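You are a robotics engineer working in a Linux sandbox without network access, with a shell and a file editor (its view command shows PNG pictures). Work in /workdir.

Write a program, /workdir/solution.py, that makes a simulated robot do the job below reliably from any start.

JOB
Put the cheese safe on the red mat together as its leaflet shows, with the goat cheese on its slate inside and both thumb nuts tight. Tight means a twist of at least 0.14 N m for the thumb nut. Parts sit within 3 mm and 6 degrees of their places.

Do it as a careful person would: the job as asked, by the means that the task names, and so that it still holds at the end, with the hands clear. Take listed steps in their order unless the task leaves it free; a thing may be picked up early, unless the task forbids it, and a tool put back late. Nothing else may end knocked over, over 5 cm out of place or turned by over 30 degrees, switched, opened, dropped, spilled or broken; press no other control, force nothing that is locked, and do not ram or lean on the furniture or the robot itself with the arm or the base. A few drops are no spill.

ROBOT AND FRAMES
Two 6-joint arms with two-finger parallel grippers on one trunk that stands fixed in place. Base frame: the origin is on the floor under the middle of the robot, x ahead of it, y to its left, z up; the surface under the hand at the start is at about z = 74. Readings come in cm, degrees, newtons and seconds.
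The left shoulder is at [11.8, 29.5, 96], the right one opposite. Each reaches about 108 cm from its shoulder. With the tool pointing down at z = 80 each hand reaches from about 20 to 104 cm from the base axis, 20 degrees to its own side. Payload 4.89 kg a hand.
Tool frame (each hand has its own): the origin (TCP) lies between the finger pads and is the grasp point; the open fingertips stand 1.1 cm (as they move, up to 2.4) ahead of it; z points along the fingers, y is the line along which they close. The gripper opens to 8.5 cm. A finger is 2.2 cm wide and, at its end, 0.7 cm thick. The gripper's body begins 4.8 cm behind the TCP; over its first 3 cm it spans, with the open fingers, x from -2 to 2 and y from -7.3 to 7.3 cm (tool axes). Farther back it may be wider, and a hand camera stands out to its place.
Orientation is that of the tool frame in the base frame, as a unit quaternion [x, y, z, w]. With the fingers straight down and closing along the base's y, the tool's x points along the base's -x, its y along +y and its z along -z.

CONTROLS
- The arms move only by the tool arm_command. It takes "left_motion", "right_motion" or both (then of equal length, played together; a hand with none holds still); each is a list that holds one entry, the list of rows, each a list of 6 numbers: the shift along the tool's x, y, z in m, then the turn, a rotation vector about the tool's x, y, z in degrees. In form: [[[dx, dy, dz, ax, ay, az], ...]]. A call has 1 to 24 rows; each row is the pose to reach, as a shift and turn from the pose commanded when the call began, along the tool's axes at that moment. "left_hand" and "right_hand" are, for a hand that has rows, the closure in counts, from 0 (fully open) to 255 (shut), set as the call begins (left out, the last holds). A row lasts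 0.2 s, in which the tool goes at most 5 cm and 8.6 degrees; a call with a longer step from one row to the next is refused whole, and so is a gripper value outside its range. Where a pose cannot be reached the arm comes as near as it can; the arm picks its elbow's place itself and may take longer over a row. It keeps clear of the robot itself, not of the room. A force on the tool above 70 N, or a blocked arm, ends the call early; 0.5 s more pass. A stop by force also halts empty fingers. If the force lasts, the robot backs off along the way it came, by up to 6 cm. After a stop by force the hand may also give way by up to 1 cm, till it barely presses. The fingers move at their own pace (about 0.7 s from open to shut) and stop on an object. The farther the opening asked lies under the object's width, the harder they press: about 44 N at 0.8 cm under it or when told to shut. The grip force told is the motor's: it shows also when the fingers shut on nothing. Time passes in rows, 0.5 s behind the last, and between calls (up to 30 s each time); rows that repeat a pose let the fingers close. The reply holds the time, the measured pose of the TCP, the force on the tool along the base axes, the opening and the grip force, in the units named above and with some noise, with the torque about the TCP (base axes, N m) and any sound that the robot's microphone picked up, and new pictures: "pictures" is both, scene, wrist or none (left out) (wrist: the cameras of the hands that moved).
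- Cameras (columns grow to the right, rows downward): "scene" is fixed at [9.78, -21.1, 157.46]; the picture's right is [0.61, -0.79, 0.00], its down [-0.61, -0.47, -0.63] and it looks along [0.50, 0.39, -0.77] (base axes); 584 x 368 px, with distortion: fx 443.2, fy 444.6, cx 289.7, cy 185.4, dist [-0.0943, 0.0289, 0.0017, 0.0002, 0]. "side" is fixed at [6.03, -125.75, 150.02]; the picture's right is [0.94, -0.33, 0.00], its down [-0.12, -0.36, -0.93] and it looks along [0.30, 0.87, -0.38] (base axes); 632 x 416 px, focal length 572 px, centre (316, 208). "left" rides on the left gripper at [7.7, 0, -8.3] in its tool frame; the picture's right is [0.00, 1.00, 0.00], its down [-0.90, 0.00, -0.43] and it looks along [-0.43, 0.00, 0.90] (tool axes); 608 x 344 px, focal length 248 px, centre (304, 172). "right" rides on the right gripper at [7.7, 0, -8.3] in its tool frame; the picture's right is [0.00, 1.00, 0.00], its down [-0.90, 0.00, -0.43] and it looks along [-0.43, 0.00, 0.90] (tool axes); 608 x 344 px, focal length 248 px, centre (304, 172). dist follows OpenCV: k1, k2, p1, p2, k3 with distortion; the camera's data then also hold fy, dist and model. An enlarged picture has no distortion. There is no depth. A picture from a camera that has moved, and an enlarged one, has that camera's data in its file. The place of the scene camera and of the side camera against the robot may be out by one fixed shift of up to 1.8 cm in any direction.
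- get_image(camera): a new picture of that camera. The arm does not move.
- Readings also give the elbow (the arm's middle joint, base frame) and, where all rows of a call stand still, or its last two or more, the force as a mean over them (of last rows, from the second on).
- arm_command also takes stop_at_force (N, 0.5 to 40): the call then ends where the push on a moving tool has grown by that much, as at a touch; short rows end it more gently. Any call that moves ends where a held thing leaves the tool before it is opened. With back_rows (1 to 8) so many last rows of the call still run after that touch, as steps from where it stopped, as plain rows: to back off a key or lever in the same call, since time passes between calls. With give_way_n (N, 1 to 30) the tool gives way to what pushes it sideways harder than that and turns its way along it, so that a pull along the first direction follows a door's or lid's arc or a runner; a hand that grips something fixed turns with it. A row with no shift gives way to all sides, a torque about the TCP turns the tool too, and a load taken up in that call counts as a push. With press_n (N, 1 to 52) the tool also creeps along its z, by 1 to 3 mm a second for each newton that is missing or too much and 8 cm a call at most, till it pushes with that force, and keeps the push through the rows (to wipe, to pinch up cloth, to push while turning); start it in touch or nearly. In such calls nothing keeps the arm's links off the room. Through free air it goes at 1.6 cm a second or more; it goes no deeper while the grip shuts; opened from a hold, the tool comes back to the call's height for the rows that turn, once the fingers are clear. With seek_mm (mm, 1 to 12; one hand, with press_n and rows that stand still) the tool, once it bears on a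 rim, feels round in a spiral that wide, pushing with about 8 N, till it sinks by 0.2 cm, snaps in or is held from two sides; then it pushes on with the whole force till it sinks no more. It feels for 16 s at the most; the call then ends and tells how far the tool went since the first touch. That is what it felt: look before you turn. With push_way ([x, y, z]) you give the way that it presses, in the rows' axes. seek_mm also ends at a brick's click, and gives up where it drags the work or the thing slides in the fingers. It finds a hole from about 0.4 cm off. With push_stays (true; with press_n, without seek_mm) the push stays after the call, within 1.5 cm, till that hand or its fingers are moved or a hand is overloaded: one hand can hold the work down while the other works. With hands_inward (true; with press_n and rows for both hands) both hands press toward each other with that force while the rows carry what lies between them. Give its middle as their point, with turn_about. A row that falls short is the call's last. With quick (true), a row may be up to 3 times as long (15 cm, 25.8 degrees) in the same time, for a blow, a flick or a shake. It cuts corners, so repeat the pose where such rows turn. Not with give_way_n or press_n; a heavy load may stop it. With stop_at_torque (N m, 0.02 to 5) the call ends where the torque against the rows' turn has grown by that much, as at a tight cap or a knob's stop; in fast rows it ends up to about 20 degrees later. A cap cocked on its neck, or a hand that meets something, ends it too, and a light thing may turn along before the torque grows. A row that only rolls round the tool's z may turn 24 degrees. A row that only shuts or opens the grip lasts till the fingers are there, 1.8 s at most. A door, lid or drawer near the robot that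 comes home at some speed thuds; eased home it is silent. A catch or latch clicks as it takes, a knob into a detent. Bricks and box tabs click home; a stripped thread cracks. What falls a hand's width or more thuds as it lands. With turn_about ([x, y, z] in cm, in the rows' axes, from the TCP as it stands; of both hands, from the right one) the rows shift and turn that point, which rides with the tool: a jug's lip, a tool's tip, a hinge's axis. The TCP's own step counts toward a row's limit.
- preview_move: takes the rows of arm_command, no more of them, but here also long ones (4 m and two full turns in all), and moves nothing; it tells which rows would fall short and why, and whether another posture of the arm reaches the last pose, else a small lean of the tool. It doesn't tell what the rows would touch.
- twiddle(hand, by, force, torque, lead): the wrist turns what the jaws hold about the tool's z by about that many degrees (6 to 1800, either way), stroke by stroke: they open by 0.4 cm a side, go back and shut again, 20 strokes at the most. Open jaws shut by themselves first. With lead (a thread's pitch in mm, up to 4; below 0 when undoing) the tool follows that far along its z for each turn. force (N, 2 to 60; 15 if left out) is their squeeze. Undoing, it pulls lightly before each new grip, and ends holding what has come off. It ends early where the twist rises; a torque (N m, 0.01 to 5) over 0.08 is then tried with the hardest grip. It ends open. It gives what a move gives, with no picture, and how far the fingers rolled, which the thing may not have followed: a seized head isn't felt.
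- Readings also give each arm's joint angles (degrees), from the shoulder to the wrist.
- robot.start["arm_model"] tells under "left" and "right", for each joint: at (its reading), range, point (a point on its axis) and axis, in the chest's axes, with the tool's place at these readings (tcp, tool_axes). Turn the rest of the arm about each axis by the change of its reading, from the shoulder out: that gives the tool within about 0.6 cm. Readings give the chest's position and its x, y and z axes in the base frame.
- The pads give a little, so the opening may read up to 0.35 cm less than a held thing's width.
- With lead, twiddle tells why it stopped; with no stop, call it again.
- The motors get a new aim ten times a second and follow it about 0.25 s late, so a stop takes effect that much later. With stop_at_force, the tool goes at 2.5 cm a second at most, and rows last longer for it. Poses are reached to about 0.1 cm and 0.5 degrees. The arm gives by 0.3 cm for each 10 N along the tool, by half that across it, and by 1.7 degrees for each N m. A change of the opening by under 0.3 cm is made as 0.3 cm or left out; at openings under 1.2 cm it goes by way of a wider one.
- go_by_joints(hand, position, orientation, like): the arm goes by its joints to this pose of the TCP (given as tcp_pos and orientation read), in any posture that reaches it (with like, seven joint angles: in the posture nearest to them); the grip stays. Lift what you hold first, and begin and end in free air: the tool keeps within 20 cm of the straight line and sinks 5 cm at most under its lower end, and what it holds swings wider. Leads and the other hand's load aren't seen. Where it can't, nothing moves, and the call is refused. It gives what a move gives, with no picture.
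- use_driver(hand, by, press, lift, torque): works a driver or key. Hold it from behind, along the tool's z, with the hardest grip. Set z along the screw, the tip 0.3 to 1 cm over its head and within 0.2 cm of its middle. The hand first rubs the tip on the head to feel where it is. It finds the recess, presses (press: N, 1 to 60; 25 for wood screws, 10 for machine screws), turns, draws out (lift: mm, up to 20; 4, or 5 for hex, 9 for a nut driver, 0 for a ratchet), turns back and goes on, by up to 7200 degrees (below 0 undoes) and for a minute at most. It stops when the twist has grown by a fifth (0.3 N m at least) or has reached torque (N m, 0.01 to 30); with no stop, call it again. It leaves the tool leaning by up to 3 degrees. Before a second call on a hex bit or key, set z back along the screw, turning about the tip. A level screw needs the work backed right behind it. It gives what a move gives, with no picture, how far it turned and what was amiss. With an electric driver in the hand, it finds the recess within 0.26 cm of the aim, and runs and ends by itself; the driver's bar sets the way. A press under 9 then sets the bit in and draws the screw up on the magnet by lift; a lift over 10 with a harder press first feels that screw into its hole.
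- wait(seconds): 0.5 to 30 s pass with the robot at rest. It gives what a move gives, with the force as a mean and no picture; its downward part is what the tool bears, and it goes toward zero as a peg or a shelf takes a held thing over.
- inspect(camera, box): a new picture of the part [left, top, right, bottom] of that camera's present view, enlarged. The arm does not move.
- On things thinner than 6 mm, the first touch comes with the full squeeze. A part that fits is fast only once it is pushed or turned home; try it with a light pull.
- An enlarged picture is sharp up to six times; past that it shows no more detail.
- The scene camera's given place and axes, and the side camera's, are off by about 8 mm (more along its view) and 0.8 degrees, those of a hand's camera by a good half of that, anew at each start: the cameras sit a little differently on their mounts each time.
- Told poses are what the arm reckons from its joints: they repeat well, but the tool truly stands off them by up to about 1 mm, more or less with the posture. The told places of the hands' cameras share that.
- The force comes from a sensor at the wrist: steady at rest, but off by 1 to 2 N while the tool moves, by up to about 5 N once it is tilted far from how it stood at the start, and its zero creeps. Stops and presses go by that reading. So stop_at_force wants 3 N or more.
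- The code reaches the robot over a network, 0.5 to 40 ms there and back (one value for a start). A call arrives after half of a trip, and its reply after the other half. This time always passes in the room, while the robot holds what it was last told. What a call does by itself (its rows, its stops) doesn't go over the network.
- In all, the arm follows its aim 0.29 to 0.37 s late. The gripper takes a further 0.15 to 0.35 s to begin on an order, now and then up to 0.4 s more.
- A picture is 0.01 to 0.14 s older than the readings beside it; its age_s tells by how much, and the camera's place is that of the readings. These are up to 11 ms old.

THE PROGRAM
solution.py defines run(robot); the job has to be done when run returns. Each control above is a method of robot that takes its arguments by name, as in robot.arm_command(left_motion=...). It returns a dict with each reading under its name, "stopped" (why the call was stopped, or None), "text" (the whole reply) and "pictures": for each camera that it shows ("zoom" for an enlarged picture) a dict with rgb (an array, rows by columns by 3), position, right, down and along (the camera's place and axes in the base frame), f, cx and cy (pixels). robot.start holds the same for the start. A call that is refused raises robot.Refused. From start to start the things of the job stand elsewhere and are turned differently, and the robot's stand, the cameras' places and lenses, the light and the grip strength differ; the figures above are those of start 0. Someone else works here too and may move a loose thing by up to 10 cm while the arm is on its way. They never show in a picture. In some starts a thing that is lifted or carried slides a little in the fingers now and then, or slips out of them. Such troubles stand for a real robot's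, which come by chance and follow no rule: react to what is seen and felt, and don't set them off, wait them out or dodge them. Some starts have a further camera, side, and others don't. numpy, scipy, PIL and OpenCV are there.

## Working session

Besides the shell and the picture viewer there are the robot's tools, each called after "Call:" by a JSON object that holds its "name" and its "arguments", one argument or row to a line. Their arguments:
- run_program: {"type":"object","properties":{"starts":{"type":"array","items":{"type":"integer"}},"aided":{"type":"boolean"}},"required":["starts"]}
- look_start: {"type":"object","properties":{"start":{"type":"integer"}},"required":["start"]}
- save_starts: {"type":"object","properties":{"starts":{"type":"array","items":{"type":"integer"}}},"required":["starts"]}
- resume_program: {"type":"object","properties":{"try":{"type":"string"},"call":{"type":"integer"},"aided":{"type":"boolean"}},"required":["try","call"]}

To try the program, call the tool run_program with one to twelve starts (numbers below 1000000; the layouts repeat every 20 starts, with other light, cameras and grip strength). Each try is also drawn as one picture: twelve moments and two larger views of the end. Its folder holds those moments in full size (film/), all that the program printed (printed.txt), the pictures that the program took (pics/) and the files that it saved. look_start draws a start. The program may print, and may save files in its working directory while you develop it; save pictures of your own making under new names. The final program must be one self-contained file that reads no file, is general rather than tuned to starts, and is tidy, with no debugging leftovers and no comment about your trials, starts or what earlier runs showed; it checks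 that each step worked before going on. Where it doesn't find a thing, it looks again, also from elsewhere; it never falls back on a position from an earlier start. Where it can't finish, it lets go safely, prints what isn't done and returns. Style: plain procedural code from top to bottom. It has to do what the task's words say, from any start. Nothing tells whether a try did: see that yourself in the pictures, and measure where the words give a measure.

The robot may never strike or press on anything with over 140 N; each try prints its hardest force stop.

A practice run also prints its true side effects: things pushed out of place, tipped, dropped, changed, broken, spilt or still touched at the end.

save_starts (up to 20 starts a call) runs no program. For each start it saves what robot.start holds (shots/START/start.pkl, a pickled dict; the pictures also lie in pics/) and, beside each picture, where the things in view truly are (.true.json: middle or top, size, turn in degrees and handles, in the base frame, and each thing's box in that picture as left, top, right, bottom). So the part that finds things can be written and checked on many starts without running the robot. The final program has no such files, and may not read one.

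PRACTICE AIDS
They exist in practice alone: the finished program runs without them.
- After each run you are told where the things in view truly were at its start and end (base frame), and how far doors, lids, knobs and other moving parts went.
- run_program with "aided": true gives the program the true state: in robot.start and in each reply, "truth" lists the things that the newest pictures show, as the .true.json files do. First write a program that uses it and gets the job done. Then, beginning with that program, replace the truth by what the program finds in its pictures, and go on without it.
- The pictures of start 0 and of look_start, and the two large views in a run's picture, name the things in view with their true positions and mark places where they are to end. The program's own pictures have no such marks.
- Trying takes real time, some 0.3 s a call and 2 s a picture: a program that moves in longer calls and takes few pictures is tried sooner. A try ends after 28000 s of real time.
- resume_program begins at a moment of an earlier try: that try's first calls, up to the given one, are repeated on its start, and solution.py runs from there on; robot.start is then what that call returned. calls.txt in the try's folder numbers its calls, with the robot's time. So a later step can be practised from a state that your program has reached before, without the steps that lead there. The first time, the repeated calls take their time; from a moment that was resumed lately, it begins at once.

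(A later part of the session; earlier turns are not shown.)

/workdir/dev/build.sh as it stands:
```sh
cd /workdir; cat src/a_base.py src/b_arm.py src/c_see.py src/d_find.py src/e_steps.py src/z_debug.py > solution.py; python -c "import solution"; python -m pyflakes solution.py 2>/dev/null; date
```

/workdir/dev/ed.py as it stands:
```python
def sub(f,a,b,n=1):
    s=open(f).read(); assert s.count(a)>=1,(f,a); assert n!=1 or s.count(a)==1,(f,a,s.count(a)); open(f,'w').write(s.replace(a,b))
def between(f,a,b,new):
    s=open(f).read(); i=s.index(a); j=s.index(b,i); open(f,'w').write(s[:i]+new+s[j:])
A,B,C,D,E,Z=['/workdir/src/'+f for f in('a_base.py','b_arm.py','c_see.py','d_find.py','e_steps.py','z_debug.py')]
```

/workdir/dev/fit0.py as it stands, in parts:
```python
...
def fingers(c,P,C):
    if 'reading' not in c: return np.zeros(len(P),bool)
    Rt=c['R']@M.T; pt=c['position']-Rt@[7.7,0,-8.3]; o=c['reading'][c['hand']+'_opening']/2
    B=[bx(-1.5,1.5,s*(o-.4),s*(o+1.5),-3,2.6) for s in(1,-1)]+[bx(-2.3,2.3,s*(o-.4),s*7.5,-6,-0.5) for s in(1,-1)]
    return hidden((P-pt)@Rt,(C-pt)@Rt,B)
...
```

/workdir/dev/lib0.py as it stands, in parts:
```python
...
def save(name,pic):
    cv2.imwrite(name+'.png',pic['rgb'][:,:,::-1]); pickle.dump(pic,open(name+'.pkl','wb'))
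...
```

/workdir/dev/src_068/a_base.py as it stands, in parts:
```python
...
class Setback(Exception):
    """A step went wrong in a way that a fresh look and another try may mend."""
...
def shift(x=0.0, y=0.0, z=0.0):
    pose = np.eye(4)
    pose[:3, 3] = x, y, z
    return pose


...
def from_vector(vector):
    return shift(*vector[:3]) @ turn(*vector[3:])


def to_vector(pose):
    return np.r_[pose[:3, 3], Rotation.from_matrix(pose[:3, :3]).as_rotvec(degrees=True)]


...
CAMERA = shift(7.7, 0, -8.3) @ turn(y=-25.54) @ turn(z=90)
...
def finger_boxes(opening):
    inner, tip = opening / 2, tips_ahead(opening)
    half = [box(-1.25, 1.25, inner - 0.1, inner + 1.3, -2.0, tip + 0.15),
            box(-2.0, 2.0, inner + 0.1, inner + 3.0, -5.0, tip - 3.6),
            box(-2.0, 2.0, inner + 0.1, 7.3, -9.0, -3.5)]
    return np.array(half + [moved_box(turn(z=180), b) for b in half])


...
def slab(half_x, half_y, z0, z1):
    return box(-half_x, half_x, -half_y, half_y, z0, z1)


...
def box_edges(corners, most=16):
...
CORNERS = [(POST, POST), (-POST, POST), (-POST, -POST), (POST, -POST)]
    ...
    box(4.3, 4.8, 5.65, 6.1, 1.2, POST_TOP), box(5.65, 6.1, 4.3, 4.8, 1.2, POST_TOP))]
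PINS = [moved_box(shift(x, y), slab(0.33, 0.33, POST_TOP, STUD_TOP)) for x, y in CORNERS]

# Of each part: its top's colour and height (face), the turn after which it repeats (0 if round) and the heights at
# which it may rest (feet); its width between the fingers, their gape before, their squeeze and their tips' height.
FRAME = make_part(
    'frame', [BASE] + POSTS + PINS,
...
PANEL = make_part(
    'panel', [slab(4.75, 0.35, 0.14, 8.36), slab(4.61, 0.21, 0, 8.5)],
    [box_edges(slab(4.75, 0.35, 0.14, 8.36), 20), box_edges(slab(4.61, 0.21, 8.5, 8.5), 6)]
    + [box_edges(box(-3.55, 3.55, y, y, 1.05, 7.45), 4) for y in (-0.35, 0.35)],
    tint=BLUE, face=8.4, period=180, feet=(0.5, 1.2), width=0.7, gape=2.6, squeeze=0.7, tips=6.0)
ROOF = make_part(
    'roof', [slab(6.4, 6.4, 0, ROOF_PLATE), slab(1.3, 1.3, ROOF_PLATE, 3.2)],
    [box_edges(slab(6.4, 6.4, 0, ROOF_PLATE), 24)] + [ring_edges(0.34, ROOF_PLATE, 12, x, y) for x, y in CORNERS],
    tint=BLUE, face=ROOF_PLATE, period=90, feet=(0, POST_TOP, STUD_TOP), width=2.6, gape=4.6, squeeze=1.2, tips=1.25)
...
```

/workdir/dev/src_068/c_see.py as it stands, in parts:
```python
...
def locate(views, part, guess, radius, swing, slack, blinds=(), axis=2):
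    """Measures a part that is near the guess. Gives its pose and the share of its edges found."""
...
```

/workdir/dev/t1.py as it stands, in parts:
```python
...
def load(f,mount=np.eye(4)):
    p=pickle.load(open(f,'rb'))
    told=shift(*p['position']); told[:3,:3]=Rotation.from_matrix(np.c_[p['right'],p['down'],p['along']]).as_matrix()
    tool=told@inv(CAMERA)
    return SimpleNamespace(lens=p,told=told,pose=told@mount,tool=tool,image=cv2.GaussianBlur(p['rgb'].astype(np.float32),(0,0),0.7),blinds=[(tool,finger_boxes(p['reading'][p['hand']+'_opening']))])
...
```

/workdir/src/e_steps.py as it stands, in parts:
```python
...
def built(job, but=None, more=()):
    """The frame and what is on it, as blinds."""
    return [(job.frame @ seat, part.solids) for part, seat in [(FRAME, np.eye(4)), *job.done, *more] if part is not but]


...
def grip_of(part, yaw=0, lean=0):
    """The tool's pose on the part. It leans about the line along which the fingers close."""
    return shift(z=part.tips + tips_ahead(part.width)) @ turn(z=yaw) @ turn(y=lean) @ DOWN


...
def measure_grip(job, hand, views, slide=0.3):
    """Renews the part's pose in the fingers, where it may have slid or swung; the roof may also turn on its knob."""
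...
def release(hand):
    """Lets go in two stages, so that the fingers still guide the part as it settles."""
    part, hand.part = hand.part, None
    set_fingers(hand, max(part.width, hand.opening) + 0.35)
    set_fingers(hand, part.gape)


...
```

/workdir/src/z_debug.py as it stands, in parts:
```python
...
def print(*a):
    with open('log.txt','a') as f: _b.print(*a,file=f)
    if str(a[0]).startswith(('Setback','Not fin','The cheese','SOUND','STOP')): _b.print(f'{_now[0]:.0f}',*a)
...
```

```bash
cd /workdir; ls runs | tail -3; grep -n "Setback" runs/068_start89/log.txt; awk '/t=4[0-9][0-9] |t=5[0-9][0-9] |t=6[0-4][0-9] /{f=1} /t=7[0-9][0-9] /{f=0} f' runs/068_start89/log.txt | cut -c1-150 | head -120
```

```text
068_start89
068_start90
068_start96
105:Setback: the panel does not go into its place
  [028 t=423 frame 0.85/0.85 n=703 [ 57.2    3.17  73.98  -0.03   0.01 -99.7 ]]
  [029 t=423 panel 0.68/0.68 n=204 [58.03  8.32 75.33  0.32  0.25 -9.25]]
sits panel [-0.03 -0.06  0.15  0.31  0.26  0.45] 0.68
grip panel left [65.25 21.5  74.5  94.02] roll -79 clear 1.15 lean 0
  [030 t=432 panel 0.80/0.80 n=161 [65.4  21.67 74.54 -0.32 -0.52 94.37]]
  [031 t=436 panel 0.80/0.80 n=161 [65.39 21.79 74.58  0.19 -0.77 94.41]]
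  [032 t=453 panel 0.93/0.93 n=162 [ 51.97   3.99  86.73  -0.03   0.21 -99.61]]
in hand [ 0.08  0.   -0.05 -0.18  0.25  0.22] 0.93
  [033 t=453 frame 0.84/0.84 n=391 [ 57.17   3.15  74.    -0.01   0.02 -99.76]]
lowered True [-0.01  0.02  9.12 -0.15  0.08  0.01]
lowered True [ 0.    0.03  7.94 -0.15  0.08  0.01]
lowered True [-0.02  0.03  0.41 -0.15  0.08  0.01]
lowered False [ 0.    0.03 -0.01 -0.15  0.08  0.01]
  [034 t=493 frame 0.88/0.88 n=710 [ 57.2    3.17  73.98  -0.02   0.02 -99.85]]
  [035 t=493 panel 0.84/0.77 n=193 [52.02  4.05 75.19  0.19 -0.1  79.92]]
sits panel [-0.03 -0.01  0.    0.05 -0.18 -0.24] 0.84
grip panel left [69.5  22.   74.5  94.02] roll -80 clear 3.0 lean 0
  [036 t=501 panel 0.77/0.77 n=161 [69.6  21.98 74.54 -0.55 -0.35 94.39]]
  [037 t=506 panel 0.76/0.75 n=161 [69.61 22.   74.53 -0.47 -0.35 94.44]]
  [038 t=522 panel 0.76/0.74 n=166 [56.27 -1.99 87.04 -0.5  -0.48 -9.76]]
in hand [ 0.    0.    0.39 -0.45 -0.69  0.02] 0.76
  [039 t=522 frame 0.82/0.82 n=361 [ 57.23   3.2   74.    -0.     0.03 -99.8 ]]
lowered True [ 0.05  0.    9.1  -0.16 -0.23  0.07]
lowered False [ 0.01 -0.01  8.81 -0.05 -0.22  0.06]
  [040 t=528 panel 0.86/0.86 n=101 [56.16 -1.94 84.12  0.12  1.8  -9.76]]
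in hand [-0.17  0.02  0.51 -0.36  1.18  0.01] 0.86
  [041 t=530 panel 0.79/0.79 n=144 [56.36 -1.94 87.43 -0.49 -1.39 -9.77]]
in hand [-0.13  0.04  1.24 -0.92 -0.5  -0.  ] 0.79
  [042 t=530 frame 0.82/0.82 n=342 [ 57.21   3.19  74.    -0.04   0.04 -99.77]]
lowered False [-0.04  0.03  9.71 -0.01 -0.36  0.01]
  [043 t=534 panel 0.79/0.72 n=82 [56.27 -1.98 85.33 -0.45 -0.81 -9.72]]
in hand [-0.18  0.06  1.65 -1.18 -1.11  0.04] 0.79
  [044 t=535 panel 0.79/0.79 n=108 [56.37 -1.99 86.97 -0.14 -0.47 -9.66]]
in hand [-0.22  0.06  1.93 -1.42 -1.38  0.12] 0.79
  [045 t=535 frame 0.84/0.84 n=324 [ 57.22   3.18  73.99  -0.03   0.02 -99.78]]
lowered False [-0.03 -0.06  9.84 -0.2   0.53 -0.07]
  [046 t=544 panel 0.71/0.66 n=80 [56.39 -2.07 85.05 -1.21 -9.5  -9.87]]
in hand [ -0.12   0.03   1.95  -1.53 -11.49   0.18] 0.71
  [047 t=546 panel 0.68/0.62 n=93 [56.6  -2.01 86.66  0.1  -1.24 -9.66]]
in hand [  0.16  -0.     1.85  -1.69 -12.83   0.37] 0.68
  [048 t=546 frame 0.86/0.21 n=195 [ 58.03   3.07  73.99   0.02   0.01 -98.65]]
lowered True [ 0.08 -0.03  9.12  0.15 -0.48  0.22]
lowered False [ 0.15  0.07  8.64  0.46 -0.12  0.19]
  [049 t=556 panel 0.80/0.69 n=87 [56.94 -2.09 84.06  1.2   2.58 -8.83]]
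in hand [ -0.32  -0.07   1.96  -1.04 -10.14   0.05] 0.8
  [050 t=559 panel 0.79/0.78 n=127 [57.41 -2.11 86.52 -0.03 -1.11 -8.86]]
in hand [ -0.15  -0.09   1.82  -0.94 -11.41   0.01] 0.79
  [051 t=559 frame 0.84/0.37 n=191 [ 58.4    2.81  74.    -0.    -0.02 -96.69]]
lowered False [0.04 0.01 9.92 0.01 0.15 0.02]
  [052 t=580 panel 0.72/0.71 n=78 [59.44 -2.61 85.4  -0.45 -7.18 -6.74]]
in hand [  1.41  -0.09   2.41  -0.97 -18.76   0.08] 0.72
Setback: the panel does not go into its place
  [053 t=630 frame 0.81/0.81 n=307 [ 58.44   2.8   74.01  -0.    -0.   -96.2 ]]
spots [([69.25, 23.5], 0.083), ([76.25, -14.0], 0.071), ([66.75, -62.0], 0.032), ([50.25, 44.0], 0.027)]
SURVEY 3 [ 58.44   2.8  -96.2 ] [('panel', [69.8, 21.5, 74.5, 94.0]), ('roof', [38.0, -11.5, 74.0, 11.9]), ('thumb nut', [62.8, -16.0, 74.0, 0.0]), ('
  [054 t=676 frame 0.93/0.93 n=637 [ 58.4    2.9   73.99  -0.01   0.   -96.44]]
  [055 t=676 panel 0.22/0.18 n=143 [ 58.06  -2.4   74.92  -0.28  -0.1  174.34]]
sits panel [-0.24  0.06 -0.28 -0.08  0.18  0.78] 0.22
  [056 t=688 frame 0.83/0.83 n=509 [ 58.37   2.88  74.02   0.    -0.   -96.43]]
  [057 t=688 panel 0.43/0.27 n=152 [ 58.02  -2.24  75.     0.04   0.17 173.09]]
sits panel [-0.23 -0.13 -0.22  0.12 -0.03 -0.48] 0.43
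  panel [ 69.63  21.88  79.32   5.6    5.99 -84.93] [0.75 0.75 0.76 0.76 0.76 0.76]
```

```bash
cd /workdir; python3 -c "
from PIL import Image
ims=[Image.open(f'runs/068_start89/fit{n:03d}_panel.jpg') for n in [32,38,41,44]]
W=Image.new('RGB',(1216,344*4))
for i,im in enumerate(ims): W.paste(im,(0,i*344))
W.save('dev/t.png')
"; grep -h -B1 "in hand" runs/06[068]_*/log.txt | grep -A1 " panel " | grep "in hand" | awk '{gsub(/[\[\]]/," "); print $3,$5,$7,$9}' | sort -k2 -g | awk 'NR<=6||($2>0.15||$2<-0.15)' | head -60; grep -h -B1 "in hand" runs/06[068]_*/log.txt | grep -c " panel "
```

```text
-0.03 -0.97 -0.02 0.94
0.04 -0.95 -0.05 0.9
0.04 -0.74 -0.61 0.96
0.01 -0.72 -0.41 0.81
0.04 -0.67 -0.39 0.86
-0.11 -0.59 0.84 0.95
-0.11 -0.58 0.8 0.9
-0.05 -0.51 -0.44 0.98
-0.03 -0.5 -0.14 0.96
-0.06 -0.49 0.1 0.87
0.03 -0.48 -1.07 0.79
0.03 -0.47 -0.28 0.98
-0.05 -0.4 1.37 0.83
0. -0.4 -0.02 0.93
0.1 -0.4 1.37 0.91
-0.04 -0.39 -0.11 0.87
-0.08 -0.36 -0.17 0.89
-0.01 -0.35 0.12 0.97
-0.02 -0.34 1.12 0.96
-0.04 -0.34 0.09 0.92
-0.07 -0.32 1.33 0.98
-0.07 -0.32 1.34 0.99
-0.08 -0.32 1.35 0.96
-0.07 -0.31 1.31 0.95
-0.1 -0.31 1.37 0.94
-0.02 -0.3 1.05 0.93
0.08 -0.3 -0.27 0.97
-0.01 -0.29 0.17 0.98
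-0.01 -0.29 1.02 0.92
-0.03 -0.29 1.11 0.96
-0.03 -0.25 -0.51 0.94
-0.22 -0.25 2.02 0.92
-0.24 -0.23 2.13 0.91
-0.25 -0.23 2.13 0.91
-0.02 -0.22 -1.19 0.86
-0.11 -0.22 0.58 0.92
-0.26 -0.22 2.22 0.92
-0.13 0.16 0.99 0.91
-0.19 0.16 0.05 0.91
-0.08 0.18 0.44 0.89
-0.28 0.18 2.09 0.87
0.02 0.18 -0.34 0.91
-0.07 0.2 1.32 0.94
-0.09 0.21 0.44 0.96
-0.13 0.21 0.95 0.87
-0.09 0.23 0.41 0.96
-0.26 0.23 1.69 0.9
-0.33 0.25 1.48 0.85
-0.09 0.26 1.38 0.92
-0.06 0.28 1.17 0.87
-0.06 0.28 1.23 0.94
0.04 0.28 0.24 0.96
0.16 0.28 -1.03 0.89
-0.15 0.3 0.94 0.9
0.02 0.32 0.55 0.92
0.03 0.35 -0.32 0.96
0.05 0.35 0.38 0.92
0. 0.39 -0.69 0.76
-0.16 0.41 0.75 0.94
0.03 0.49 -0.86 0.89
230
```

View /workdir/dev/t.png

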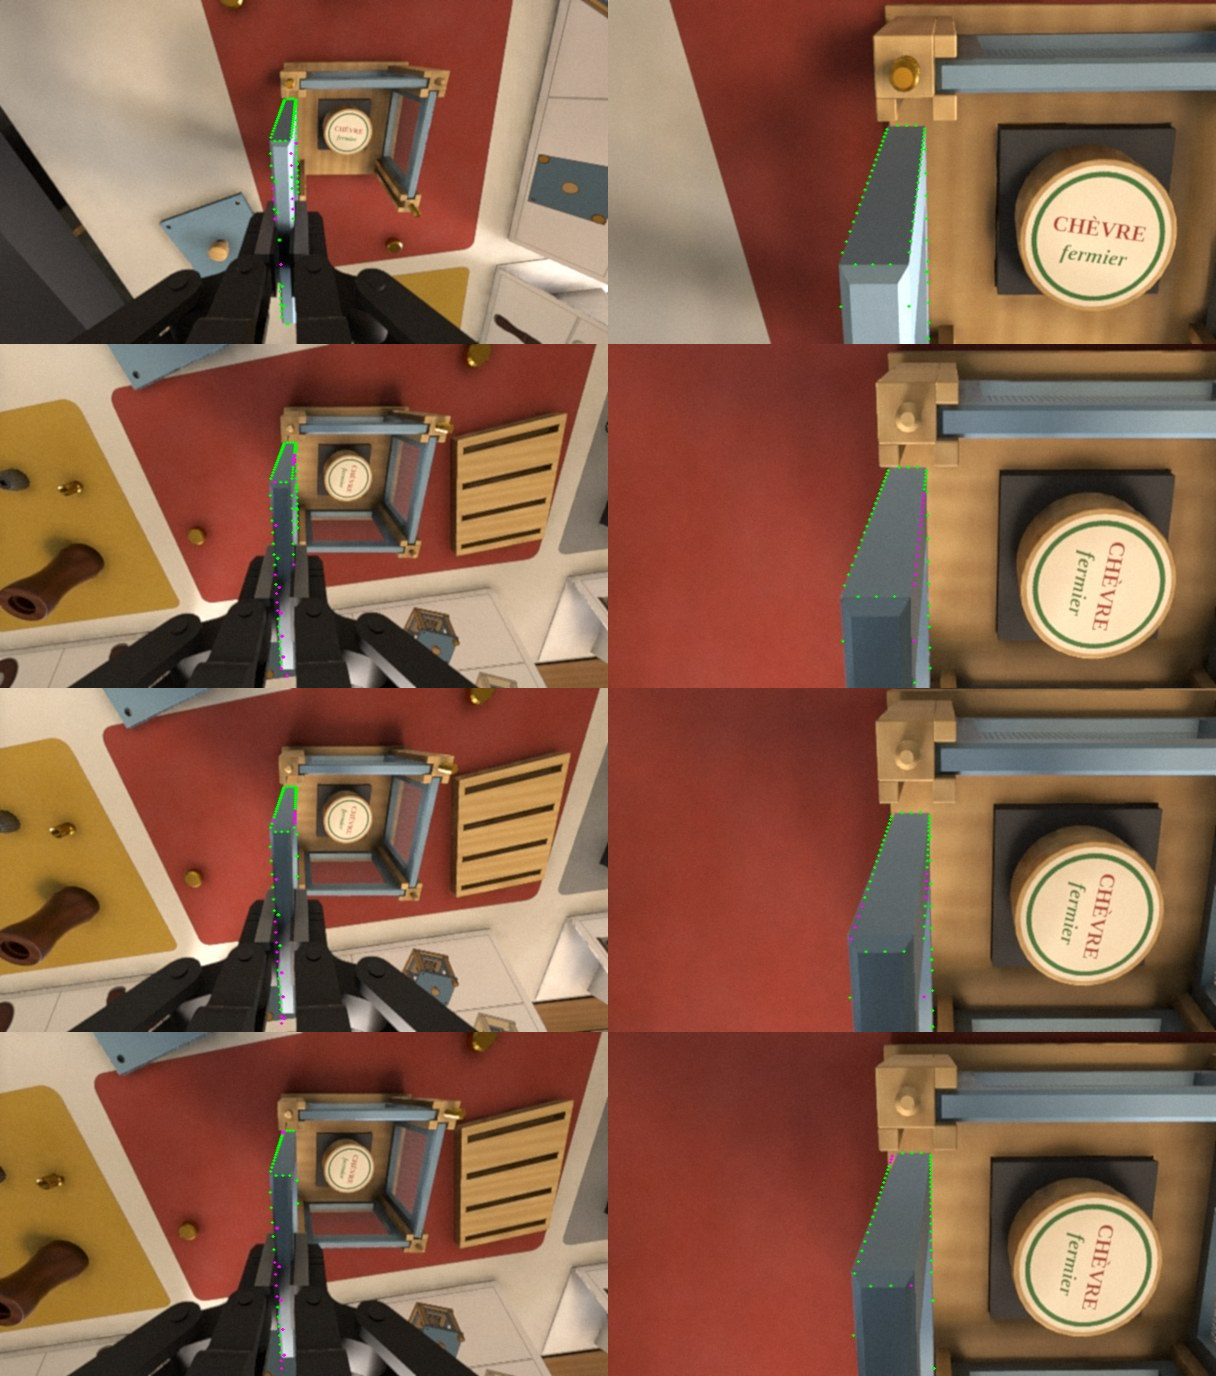

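```bash
cd /workdir; cat > dev/p1.py <<'E'
import glob,re,numpy as np
np.set_printoptions(precision=2,suppress=True,linewidth=200)
rows=[]
vec=lambda l:np.array(l[l.index('[')+1:l.index(']')].split(),float)
for f in sorted(glob.glob('runs/06[0678]_*/log.txt')):
    L=open(f).read().split('\n'); cur=None
    for i,l in enumerate(L):
        if l.startswith('grip '): cur=dict(part=l.split()[1],lean=float(l.split()[-1]),ih=[],lo=[],f=f,up=False)
        if l.startswith('hold '): cur=dict(part='panel',lean=0,ih=[],lo=[],f=f,up=True)
        if cur and l.startswith('in hand'): cur['ih'].append(vec(l))
        if cur and l.startswith('lowered'): cur['lo'].append((l.split()[1],vec(l)))
        if cur and l.startswith(('sits','Setback')):
            if cur['part']=='panel' and cur['ih'] and cur['lo']: rows.append(cur)
            cur=None
print(len(rows))
T=[]
for r in rows:
    ih=r['ih'][-1]; z=r['lo'][-1][1][2]
    ok=abs(z)<1.5
    if ok and not r['up']: T.append((ih[2],ih[2]-z,ih[0],ih[4]))
    if len(r['ih'])>1 or abs(ih[2])>0.3 or abs(z)>0.3: print(r['f'][5:16],'up' if r['up'] else '  ',r['lean'],'est',np.array([x[2] for x in r['ih']]),'x',ih[0],'rot',ih[4],'touch',np.array([x[1][2] for x in r['lo'] if x[0]=='False']),'true',round(ih[2]-z,2))
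T=np.array(T); print('est mean/sd',T[:,0].mean(),T[:,0].std(),'true',np.percentile(T[:,1],[0,2,10,50,90,98,100]),'err',np.percentile(T[:,0]-T[:,1],[0,2,10,50,90,98,100]))
E
python dev/p1.py
```

```text
133
060_start60    0.0 est [-0.01 -0.01  0.01] x 0.05 rot -0.36 touch [8.44 0.01] true 0.0
060_start60    0.0 est [-0.06 -0.07 -0.07 -0.15 -0.39 -0.48 -0.72] x 0.01 rot -0.41 touch [8.48 9.06 8.76 0.02] true -0.74
060_start61    0.0 est [0.03 0.02 0.05] x -0.08 rot 0.07 touch [8.4 0. ] true 0.05
060_start62    0.0 est [0.28] x 0.16 rot -1.03 touch [0.38] true -0.1
060_start62    0.0 est [-0.02  0.04 -0.03] x -0.05 rot 1.34 touch [8.48 0.04] true -0.07
060_start63 up 0 est [-0.47] x 0.03 rot -0.28 touch [0.15] true -0.62
060_start64    0.0 est [ 0.16  0.25 -0.02] x -0.14 rot -0.4 touch [8.63 0.05] true -0.07
060_start64    0.0 est [0.52 0.54 0.61 0.71 0.04] x -0.17 rot 0.15 touch [8.99 9.09 0.08] true -0.04
060_start65    0.0 est [-0.35] x -0.01 rot 0.12 touch [0.03] true -0.38
060_start65    0.0 est [-0.5] x -0.03 rot -0.14 touch [0.07] true -0.57
060_start66    0.0 est [-0.49] x -0.06 rot 0.1 touch [0.05] true -0.54
060_start67    0.0 est [ 0.35 -0.08 -0.05] x 0.08 rot 0.17 touch [ 8.9  -0.01] true -0.04
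066_start68    0.0 est [0.02 0.04 0.02] x -0.09 rot 0.23 touch [8.49 0.08] true -0.06
066_start69    0.0 est [ 0.03 -0.22 -0.74] x 0.04 rot -0.61 touch [9.23 0.  ] true -0.74
066_start69    0.0 est [0.59 0.63 0.53 0.49 0.57 0.1  0.01] x 0.1 rot -0.24 touch [9.12 9.09 9.12 0.  ] true 0.01
066_start70    0.0 est [-0.08 -0.03 -0.07 -0.01 -0.07 -0.09 -0.08] x 0.0 rot 1.29 touch [8.37 8.39 8.39 0.1 ] true -0.18
066_start70    0.0 est [-0.06 -0.09 -0.07] x -0.16 rot -0.37 touch [8.37 0.08] true -0.15
066_start72    0.0 est [-0.05] x 0.09 rot -0.18 touch [0.61] true -0.66
066_start72    0.0 est [-0.06] x 0.11 rot -0.19 touch [0.68] true -0.74
066_start73 up 0 est [-0.95] x 0.04 rot -0.05 touch [-0.04] true -0.91
066_start73 up 0 est [-0.34] x -0.04 rot 0.09 touch [0.01] true -0.35
066_start73 up 0 est [-0.36] x -0.08 rot -0.17 touch [0.01] true -0.37
066_start75    0.0 est [-0.67] x 0.04 rot -0.39 touch [0.07] true -0.74
066_start75    0.0 est [ 0.02 -0.    0.02] x -0.1 rot 0.35 touch [8.43 0.02] true 0.0
066_start76    -20.0 est [0.8  0.72 0.72 0.84 0.84 0.87 0.88] x -3.08 rot 19.29 touch [8.73 8.46 8.63 0.2 ] true 0.68
066_start77 up 0 est [-0.4] x -0.05 rot 1.37 touch [0.02] true -0.42
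066_start77 up 0 est [-0.4] x 0.0 rot -0.02 touch [-0.01] true -0.39
068_start80    0.0 est [0.2  0.28 0.28] x -0.06 rot 1.23 touch [8.61 0.41] true -0.13
068_start81    0.0 est [-0.1   0.7  -0.09] x 0.1 rot -0.01 touch [ 8.38 -0.01] true -0.08
068_start81    0.0 est [-0.4] x 0.1 rot 1.37 touch [0.02] true -0.42
068_start82    0.0 est [0.06 0.12 0.05] x -0.1 rot 1.42 touch [8.39 0.05] true 0.0
068_start84    0.0 est [ 0.18 -0.04 -0.03] x 0.06 rot -0.5 touch [ 8.64 -0.02] true -0.01
068_start86 up 0 est [ 0.02 -0.1  -0.25] x -0.03 rot -0.51 touch [8.85 0.16] true -0.41
068_start86 up 0 est [-0.31 -0.23 -0.32 -0.22 -0.32 -0.23 -0.31 -0.25 -0.32] x -0.08 rot 1.35 touch [8.37 8.32 8.3  8.39 0.08] true -0.4
068_start86 up 0 est [ 0.23  0.18  0.21 -0.3  -0.29 -0.29 -0.59 -0.58 -0.97] x -0.03 rot -0.02 touch [9.02 8.96 8.4  8.86 0.03] true -1.0
068_start86 up 0 est [-0.34] x -0.02 rot 1.12 touch [0.07] true -0.41
068_start88    0.0 est [ 0.32  0.35  0.28  0.26  0.15 -0.06 -0.04] x 0.1 rot -0.33 touch [ 8.7   8.72  8.67 -0.  ] true -0.04
068_start89    0.0 est [0.56] x 0.0 rot -0.53 touch [0.67] true -0.11
068_start89    0.0 est [0.39 0.51 1.24 1.65 1.93 1.95 1.85 1.96 1.82 2.41] x 1.41 rot -18.76 touch [8.81 9.71 9.84 8.64 9.92] true -7.51
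068_start89 up 0 est [0.08 0.   0.7  0.97 1.28 1.65 1.19 1.39 1.56] x -0.38 rot -1.01 touch [ 8.84  9.6   7.44 10.03  1.8 ] true -0.24
068_start90    0.0 est [0.41 0.21 0.3  0.23 0.16] x -0.13 rot 0.99 touch [8.89 8.79 0.33] true -0.17
068_start90    0.0 est [0.07 0.18 0.06] x -0.08 rot 1.09 touch [8.35 0.04] true 0.02
068_start96    0.0 est [-0.51] x -0.05 rot -0.44 touch [0.03] true -0.54
est mean/sd -0.022991452991452988 0.18676858461864757 true [-0.74 -0.74 -0.17 -0.04  0.04  0.07  0.68] err [-0.04 -0.02 -0.    0.03  0.08  0.55  0.68]
```

```bash
cd /workdir; cat > dev/p2.py <<'E'
import glob,re,numpy as np
from PIL import Image,ImageDraw
vec=lambda l:np.array(l[l.index('[')+1:l.index(']')].split(),float)
ims=[];R=[]
for f in sorted(glob.glob('runs/06[0678]_*/log.txt')):
    L=open(f).read().split('\n'); seen=False
    for i,l in enumerate(L):
        if l.startswith('in hand') and ' panel ' in L[i-1] and ' frame ' in L[i+1] and L[i+2].startswith('lowered'):
            v=vec(l); miss=L[i+2].startswith('lowered False') or L[i+3].startswith('lowered False')
            if abs(v[0])<1: R.append((v[0],v[2],v[4],miss))
            if 1.1<v[4]<1.6 and not seen and abs(v[2])<0.35:
                seen=True; n=int(L[i-1].split('[')[1].split()[0])
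                im=Image.open(f[:-7]+f'fit{n:03d}_panel.jpg').crop((608+130,0,608+434,344)); ImageDraw.Draw(im).text((2,2),f'{f[5:16]} {v[[0,2,4]]} {miss}',fill='yellow'); ims.append(im)
R=np.array(R)
for lo,hi in((-9,-1),(-1,-.5),(-.5,.5),(.5,1),(1,9)):
    m=(R[:,2]>lo)&(R[:,2]<=hi)&(R[:,1]<0.13); print('rot',lo,hi,m.sum(),R[m,3].sum())
print('z>0.13',(R[:,1]>=0.13).sum(),R[R[:,1]>=0.13,3].sum())
W=Image.new('RGB',(304*4,344*2))
for i,im in enumerate(ims[:8]): W.paste(im,(i%4*304,i//4*344))
W.resize((1824,1032),Image.LANCZOS).save('dev/t.png')
E
python dev/p2.py
```

```text
rot -9 -1 0 0.0
rot -1 -0.5 9 1.0
rot -0.5 0.5 112 11.0
rot 0.5 1 2 1.0
rot 1 9 25 11.0
z>0.13 30 23.0
```

View /workdir/dev/t.png

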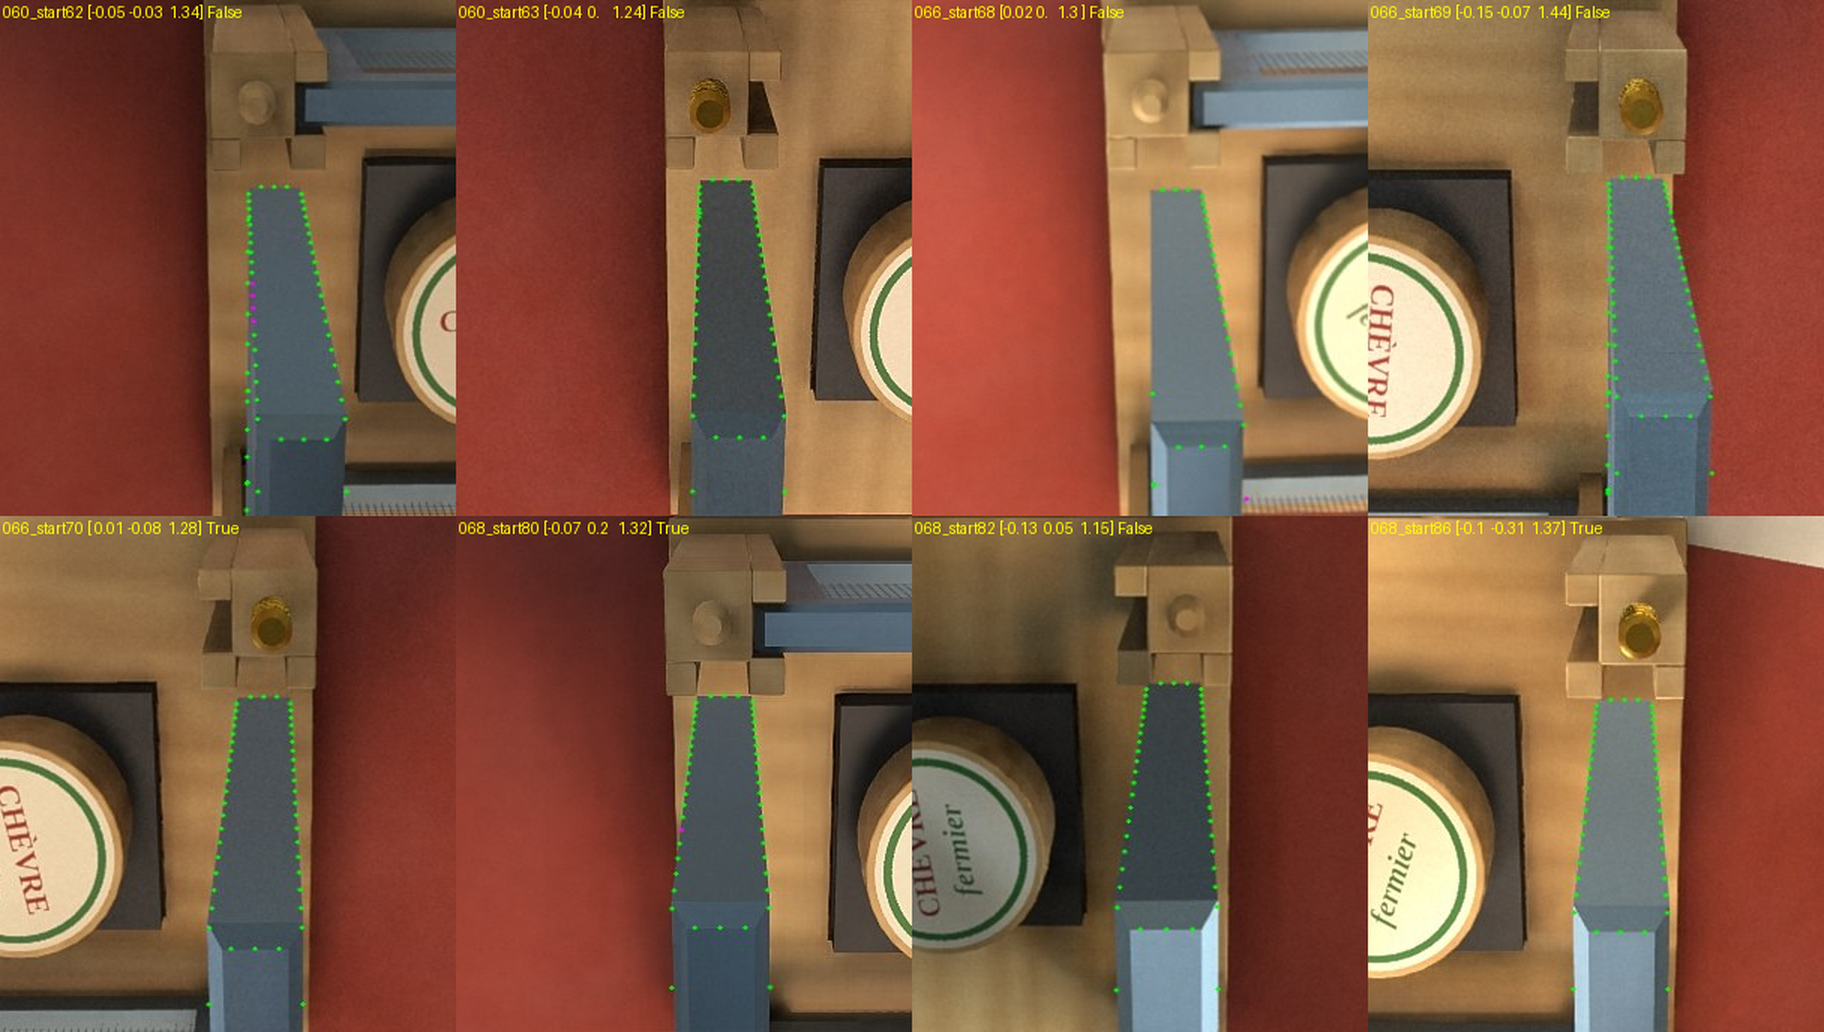

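```bash
cd /workdir; ls runs/068_start89/pics | sed -n 100,112p; cat runs/068_start89/pics/$(ls runs/068_start89/pics | grep zoom.json | sed -n 20p); echo; grep -n "get_image\|inspect" runs/068_start89/calls.txt | sed -n 55,62p; ls runs/068_start89/pics | grep -c png;  grep -c "get_image\|inspect" runs/068_start89/calls.txt; nproc
```

```text
191_left.png
192_zoom.json
192_zoom.png
212_zoom.json
212_zoom.png
217_zoom.json
217_zoom.png
222_zoom.json
222_zoom.png
224_zoom.json
224_zoom.png
234_left.json
234_left.png
{"position": [48.53, 11.66, 103.77], "right": [0.1612, 0.9869, 0.0036], "down": [0.8909, -0.1471, 0.4297], "along": [0.4246, -0.0661, -0.903], "f": 409.0, "cx": 500.4, "cy": 186.0, "age_s": 0.046}
216:216 422.8 s inspect
221:221 431.5 s inspect
223:223 436.2 s inspect
232:232 453.0 s get_image
233:233 453.1 s inspect
250:250 488.0 s inspect
254:254 493.3 s inspect
259:259 501.2 s inspect
145
141
2
```

```bash
cd /workdir; cat > dev/p3.py <<'E'
# offline replay of the first sight of each held panel
import glob,json,pickle,sys,numpy as np
from PIL import Image
src=''.join(open('/workdir/src/'+f).read() for f in('a_base.py','b_arm.py','c_see.py','d_find.py','e_steps.py'))
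exec(src); cv2.setNumThreads(1); np.set_printoptions(precision=2,suppress=True,linewidth=200)
P=print; print=lambda *a:None
vec=lambda l:np.array(l[l.index('[')+1:l.index(']')].split(),float)
def view(d,n,mount):
    f=glob.glob(f'{d}/pics/{n:03d}_*.json')[0]; p=json.load(open(f)); p['rgb']=np.array(Image.open(f[:-4]+'png').convert('RGB'))
    told=shift(*p['position']); told[:3,:3]=Rotation.from_matrix(np.c_[p['right'],p['down'],p['along']]).as_matrix(); tool=told@inv(CAMERA)
    return SimpleNamespace(lens=p,told=told,pose=told@mount,tool=tool,image=cv2.GaussianBlur(p['rgb'].astype(np.float32),(0,0),0.7),blinds=[(tool,finger_boxes(0.6))])
cases=[]
for f in sorted(glob.glob('runs/06[0678]_*/log.txt')):
    d=f[:-8]; L=open(f).read().split('\n'); calls=[l.split() for l in open(d+'/calls.txt')]; calls=[(int(c[0]),float(c[1]),c[3]) for c in calls if len(c)>3 and c[0].isdigit()]
    dump=pickle.load(open(sorted(glob.glob(d+'/job_0_*'))[0],'rb')); cur=None
    for i,l in enumerate(L):
        if l.startswith('grip '): cur=dict(part=l.split()[1],hand=l.split()[2],g=grip_of(PANEL,0,float(l.split()[-1])),s=[],lo=[],d=d,dump=dump)
        if l.startswith('hold '): cur=None
        if cur and cur['part']=='panel' and l.startswith('in hand') and ' frame ' in L[i+1]:
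            t=float(L[i-1].split('t=')[1].split()[0]); n=[c[0] for c,c2 in zip(calls,calls[1:]) if c[2]=='get_image' and c2[2]=='inspect' and abs(c[1]-t)<1.1]
            fr=np.array(L[i+1].split('[')[2].replace(']','').split(),float)
            cur['s'].append((n[-1],from_vector(fr),vec(l)))
        if cur and l.startswith('in hand'): cur['last']=vec(l)
        if cur and l.startswith('lowered'): cur['lo'].append(vec(l))
        if cur and l.startswith(('sits','Setback')):
            if cur['part']=='panel' and cur['s'] and cur['lo']: cases.append(cur)
            cur=None
E_=[]
for c in cases:
    mount=c['dump']['hands'][c['hand']=='right']['mount']; hand=SimpleNamespace(part=PANEL,grip=inv(c['g'])); out=[]
    true=c['last'][2]-c['lo'][-1][2]
    for n,fr,old in c['s']:
        vs=[view(c['d'],k+1,mount) for k in(n,n+1)]
        try: measure_grip(SimpleNamespace(frame=fr,done=[]),hand,vs)
        except Setback as e: P('  ',e)
        out.append(to_vector(grip_of(PANEL,0)@hand.grip)[[0,2,4]])
    lean=abs(out[0][2])>5
    if not lean: E_.append((out[0][1]-true,out[0][2],len(out)))
    if lean or abs(out[-1][1]-true)>0.15 or abs(out[0][2])>0.9 or len(out)>2: P(c['d'][5:],'true %.2f'%true,'old',*[s[2][[0,2,4]] for s in c['s']],'new',*out)
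E_=np.array(E_); E_=E_[abs(E_[:,0])<3]; P(len(E_),'z err',np.percentile(E_[:,0],[0,5,25,50,75,95,100]),'rot',np.percentile(E_[:,1],[0,5,25,50,75,95,100]))
E
python dev/p3.py | tail -1
cat > /tmp/e3.py <<'E'
exec(open('dev/ed.py').read())
sub(A,'''    [box_edges(slab(4.75, 0.35, 0.14, 8.36), 20), box_edges(slab(4.61, 0.21, 8.5, 8.5), 6)]
''','''    [box_edges(slab(4.75, 0.35, 0.14, 8.36), 20), box_edges(slab(4.61, 0.21, 8.5, 8.5), 6), BEVELS]
''')
sub(A,'''for x, y in CORNERS]

# Of each part''','''for x, y in CORNERS]
BEVELS = [[(4.61 * end, y, 8.5), (0, 1, 0), (-9 * end, 0, 0), (0.14 * end, 0, -0.14)]
          for end in (-1, 1) for y in (-0.1, 0, 0.1)]

# Of each part''')
E
python /tmp/e3.py; python dev/p3.py | tail -1
cat > /tmp/e4.py <<'E'
exec(open('dev/ed.py').read())
between(E,'def measure_grip(','def release(','''def measure_grip(job, hand, views, slide=0.3):
    """Renews the part's pose in the fingers. It may have swung or slid down, never up; the roof may turn on its knob."""
    tool, on_knob = views[0].tool, hand.part is ROOF
    guess = tool @ hand.grip
    for slack in (slide, 0.005):
        results = [locate(views, hand.part, guess, 6 * slack, 8, (0.4, 0.04, slack, 0.3, 4, 6 if on_knob else 0.3),
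                          built(job), axis) for axis in ((1, 2) if on_knob else (1,))]
        pose, share = max(results, key=lambda result: result[1])
        if (inv(guess) @ pose)[2, 3] < 0.03:
            break
    print('in hand', to_vector(grip_of(hand.part, 0) @ inv(tool) @ pose), round(share, 2))
    if share < 0.6:
        raise Setback(f'the {hand.part.name} is askew in the fingers')
    hand.grip = inv(tool) @ pose


''')
E
python /tmp/e4.py; python dev/p3.py
```

```text
Traceback (most recent call last):
  File "/workdir/dev/p3.py", line 33, in <module>
    vs=[view(c['d'],k+1,mount) for k in(n,n+1)]
        ~~~~^^^^^^^^^^^^^^^^^^
  File "/workdir/dev/p3.py", line 9, in view
    f=glob.glob(f'{d}/pics/{n:03d}_*.json')[0]; p=json.load(open(f)); p['rgb']=np.array(Image.open(f[:-4]+'png').convert('RGB'))
      ~~~~~~~~~~~~~~~~~~~~~~~~~~~~~~~~~~~~~^^^
IndexError: list index out of range
Traceback (most recent call last):
  File "/workdir/dev/p3.py", line 33, in <module>
    vs=[view(c['d'],k+1,mount) for k in(n,n+1)]
        ~~~~^^^^^^^^^^^^^^^^^^
  File "/workdir/dev/p3.py", line 9, in view
    f=glob.glob(f'{d}/pics/{n:03d}_*.json')[0]; p=json.load(open(f)); p['rgb']=np.array(Image.open(f[:-4]+'png').convert('RGB'))
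      ~~~~~~~~~~~~~~~~~~~~~~~~~~~~~~~~~~~~~^^^
IndexError: list index out of range
Traceback (most recent call last):
  File "/workdir/dev/p3.py", line 33, in <module>
    vs=[view(c['d'],k+1,mount) for k in(n,n+1)]
        ~~~~^^^^^^^^^^^^^^^^^^
  File "/workdir/dev/p3.py", line 9, in view
    f=glob.glob(f'{d}/pics/{n:03d}_*.json')[0]; p=json.load(open(f)); p['rgb']=np.array(Image.open(f[:-4]+'png').convert('RGB'))
      ~~~~~~~~~~~~~~~~~~~~~~~~~~~~~~~~~~~~~^^^
IndexError: list index out of range
```

```bash
cd /workdir; for d in runs/06[0678]_*; do echo -n "$d $(ls $d/pics 2>/dev/null | wc -l); "; done; echo; ls runs/068_start89/pics | grep png | sed -n 55,66p | tr '\n' ' '; df -h /workdir | tail -1
```

```text
runs/060_start60 230; runs/060_start61 212; runs/060_start62 212; runs/060_start63 334; runs/060_start64 224; runs/060_start65 414; runs/060_start66 366; runs/060_start67 270; runs/066_start68 212; runs/066_start69 230; runs/066_start70 230; runs/066_start71 206; runs/066_start72 206; runs/066_start73 356; runs/066_start74 240; runs/066_start75 238; runs/066_start76 684; runs/066_start77 264; runs/066_start78 232; runs/066_start79 206; runs/067_start76 220; runs/068_start80 238; runs/068_start81 308; runs/068_start82 324; runs/068_start83 264; runs/068_start84 212; runs/068_start85 260; runs/068_start86 302; runs/068_start87 322; runs/068_start88 224; runs/068_start89 290; runs/068_start90 250; runs/068_start96 318; 
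224_zoom.png 234_left.png 235_zoom.png 250_zoom.png 255_zoom.png 260_zoom.png 262_zoom.png 272_left.png 273_zoom.png 291_zoom.png 296_zoom.png 301_zoom.png /dev/vda        252G  9.7G   72G  12% /
```

```bash
cd /workdir; python - <<'E'
s=open('dev/p3.py').read()
s=s.replace("f=glob.glob(f'{d}/pics/{n:03d}_*.json')[0];","f=sorted((x for x in glob.glob(f'{d}/pics/*.json') if '/000_' not in x),key=lambda x:int(x.split('/')[-1].split('_')[0]))[n];")
s=s.replace("calls=[(int(c[0]),float(c[1]),c[3]) for c in calls if len(c)>3 and c[0].isdigit()]","calls=[(k,float(c[1]),c[3]) for k,c in enumerate(c for c in calls if len(c)>3 and c[3] in('get_image','inspect'))]")
s=s.replace("view(c['d'],k+1,mount)","view(c['d'],k,mount)")
s=s.replace("open('/workdir/src/'+f)","open(sys.argv[1]+'/'+f)")
open('dev/p3.py','w').write(s)
E
(python dev/p3.py dev/src_068 | tail -1) & python dev/p3.py src | cut -c1-260; wait
```

```text
115 z err [-0.06 -0.01  0.02  0.03  0.07  0.57  0.78] rot [-1.12 -0.5  -0.18 -0.    0.19  1.12  3.76]
060_start60 true -0.74 old [ 0.   -0.06 -0.45] [-0.01 -0.07 -0.25] [-0.04 -0.39 -0.11] [ 0.01 -0.72 -0.41] new [-0.   -0.06 -0.37] [-0.01 -0.07 -0.08] [-0.03 -0.41 -0.22] [ 0.01 -0.72 -0.45]
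060_start63 true -0.04 old [-0.04  0.    1.24] new [-0.04 -0.    1.24]
060_start64 true -0.04 old [-0.18  0.52  0.32] [-0.18  0.61  0.19] [-0.17  0.04  0.15] new [-0.09  0.   -0.19] [-0.09 -0.   -0.18] [-0.16  0.    0.14]
060_start66 true -0.08 old [ 0.14 -0.03 -0.5 ] new [ 0.16 -0.01 -1.71]
066_start69 true -0.74 old [-0.09  0.03 -0.25] [ 0.04 -0.74 -0.61] new [ 0.07 -0.73 -1.79] [ 0.04 -0.75 -0.57]
066_start69 true 0.01 old [ 0.01  0.59 -0.89] [ 0.02  0.53 -0.84] [ 0.02  0.57 -0.91] [ 0.1   0.01 -0.24] new [ 0.1  0.  -0.1] [ 0.11 -0.01 -0.15] [ 0.11 -0.01 -0.15] [ 0.1   0.   -0.16]
066_start70 true -0.18 old [ 0.01 -0.08  1.28] [ 0.   -0.07  1.29] [-0.   -0.07  1.31] [ 0.   -0.08  1.29] new [ 0.04 -0.1   0.06] [ 0.04 -0.09  0.06] [ 0.03 -0.09  0.08] [ 0.03 -0.09  0.06]
066_start72 true -0.66 old [ 0.09 -0.05 -0.18] new [ 0.09 -0.05 -0.13]
066_start72 true -0.74 old [ 0.11 -0.06 -0.19] new [ 0.11 -0.06 -0.14]
066_start76 true 0.68 old [-3.08  0.8  19.51] [-3.09  0.72 19.81] [-3.09  0.84 19.41] [-3.08  0.88 19.29] new [-2.88  0.51 19.24] [-3.05  0.57 18.81] [-3.06  0.57 18.86] [-3.1   0.59 20.23]
067_start76 true 0.01 old [-1.16  0.04  7.98] new [-1.16  0.04  7.99]
068_start80 true -0.13 old [-0.07  0.2   1.32] [-0.06  0.28  1.23] new [-0.02 -0.    0.38] [-0.01  0.02  0.33]
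068_start88 true -0.04 old [0.02 0.32 0.55] [0.04 0.28 0.24] [0.06 0.15 0.01] [ 0.1  -0.04 -0.33] new [ 0.08  0.03 -0.03] [ 0.1  -0.04 -0.32] [ 0.09 -0.04 -0.18] [ 0.1  -0.05 -0.38]
   the panel is askew in the fingers
   the panel is askew in the fingers
068_start89 true -7.51 old [ 0.    0.39 -0.69] [-0.13  1.24 -0.5 ] [-0.22  1.93 -1.38] [  0.16   1.85 -12.83] [ -0.15   1.82 -11.41] new [ 0.05  0.   -0.19] [ 0.06  0.   -0.2 ] [ 0.07  0.   -0.26] [ 0.07  0.   -0.26] [ 0.07  0.   -0.26]
068_start90 true -0.17 old [-0.16  0.41  0.75] [-0.15  0.3   0.94] [-0.13  0.16  0.99] new [-0.09 -0.    0.04] [-0.08 -0.11  0.17] [-0.07 -0.12  0.16]
068_start96 true -0.03 old [-0.64  0.03  3.76] new [-0.64  0.03  3.82]
115 z err [-0.08 -0.05 -0.01  0.02  0.04  0.1   0.68] rot [-1.79 -0.46 -0.14  0.03  0.21  0.43  3.82]
```

```bash
cd /workdir; python - <<'E'
exec(open('dev/ed.py').read())
sub(E,'''"""Renews the part's pose in the fingers. It may have swung or slid down, never up; the roof may turn on its knob."""''','''"""Renews the part's pose in the fingers. It may swing or slide down, never up; the roof may turn on its knob."""''')
E
python dev/final.py /tmp/final.py; sh dev/build.sh; python -c "import solution"; cp -r src dev/src_069
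```

```text
1489 lines
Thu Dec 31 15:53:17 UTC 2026
```

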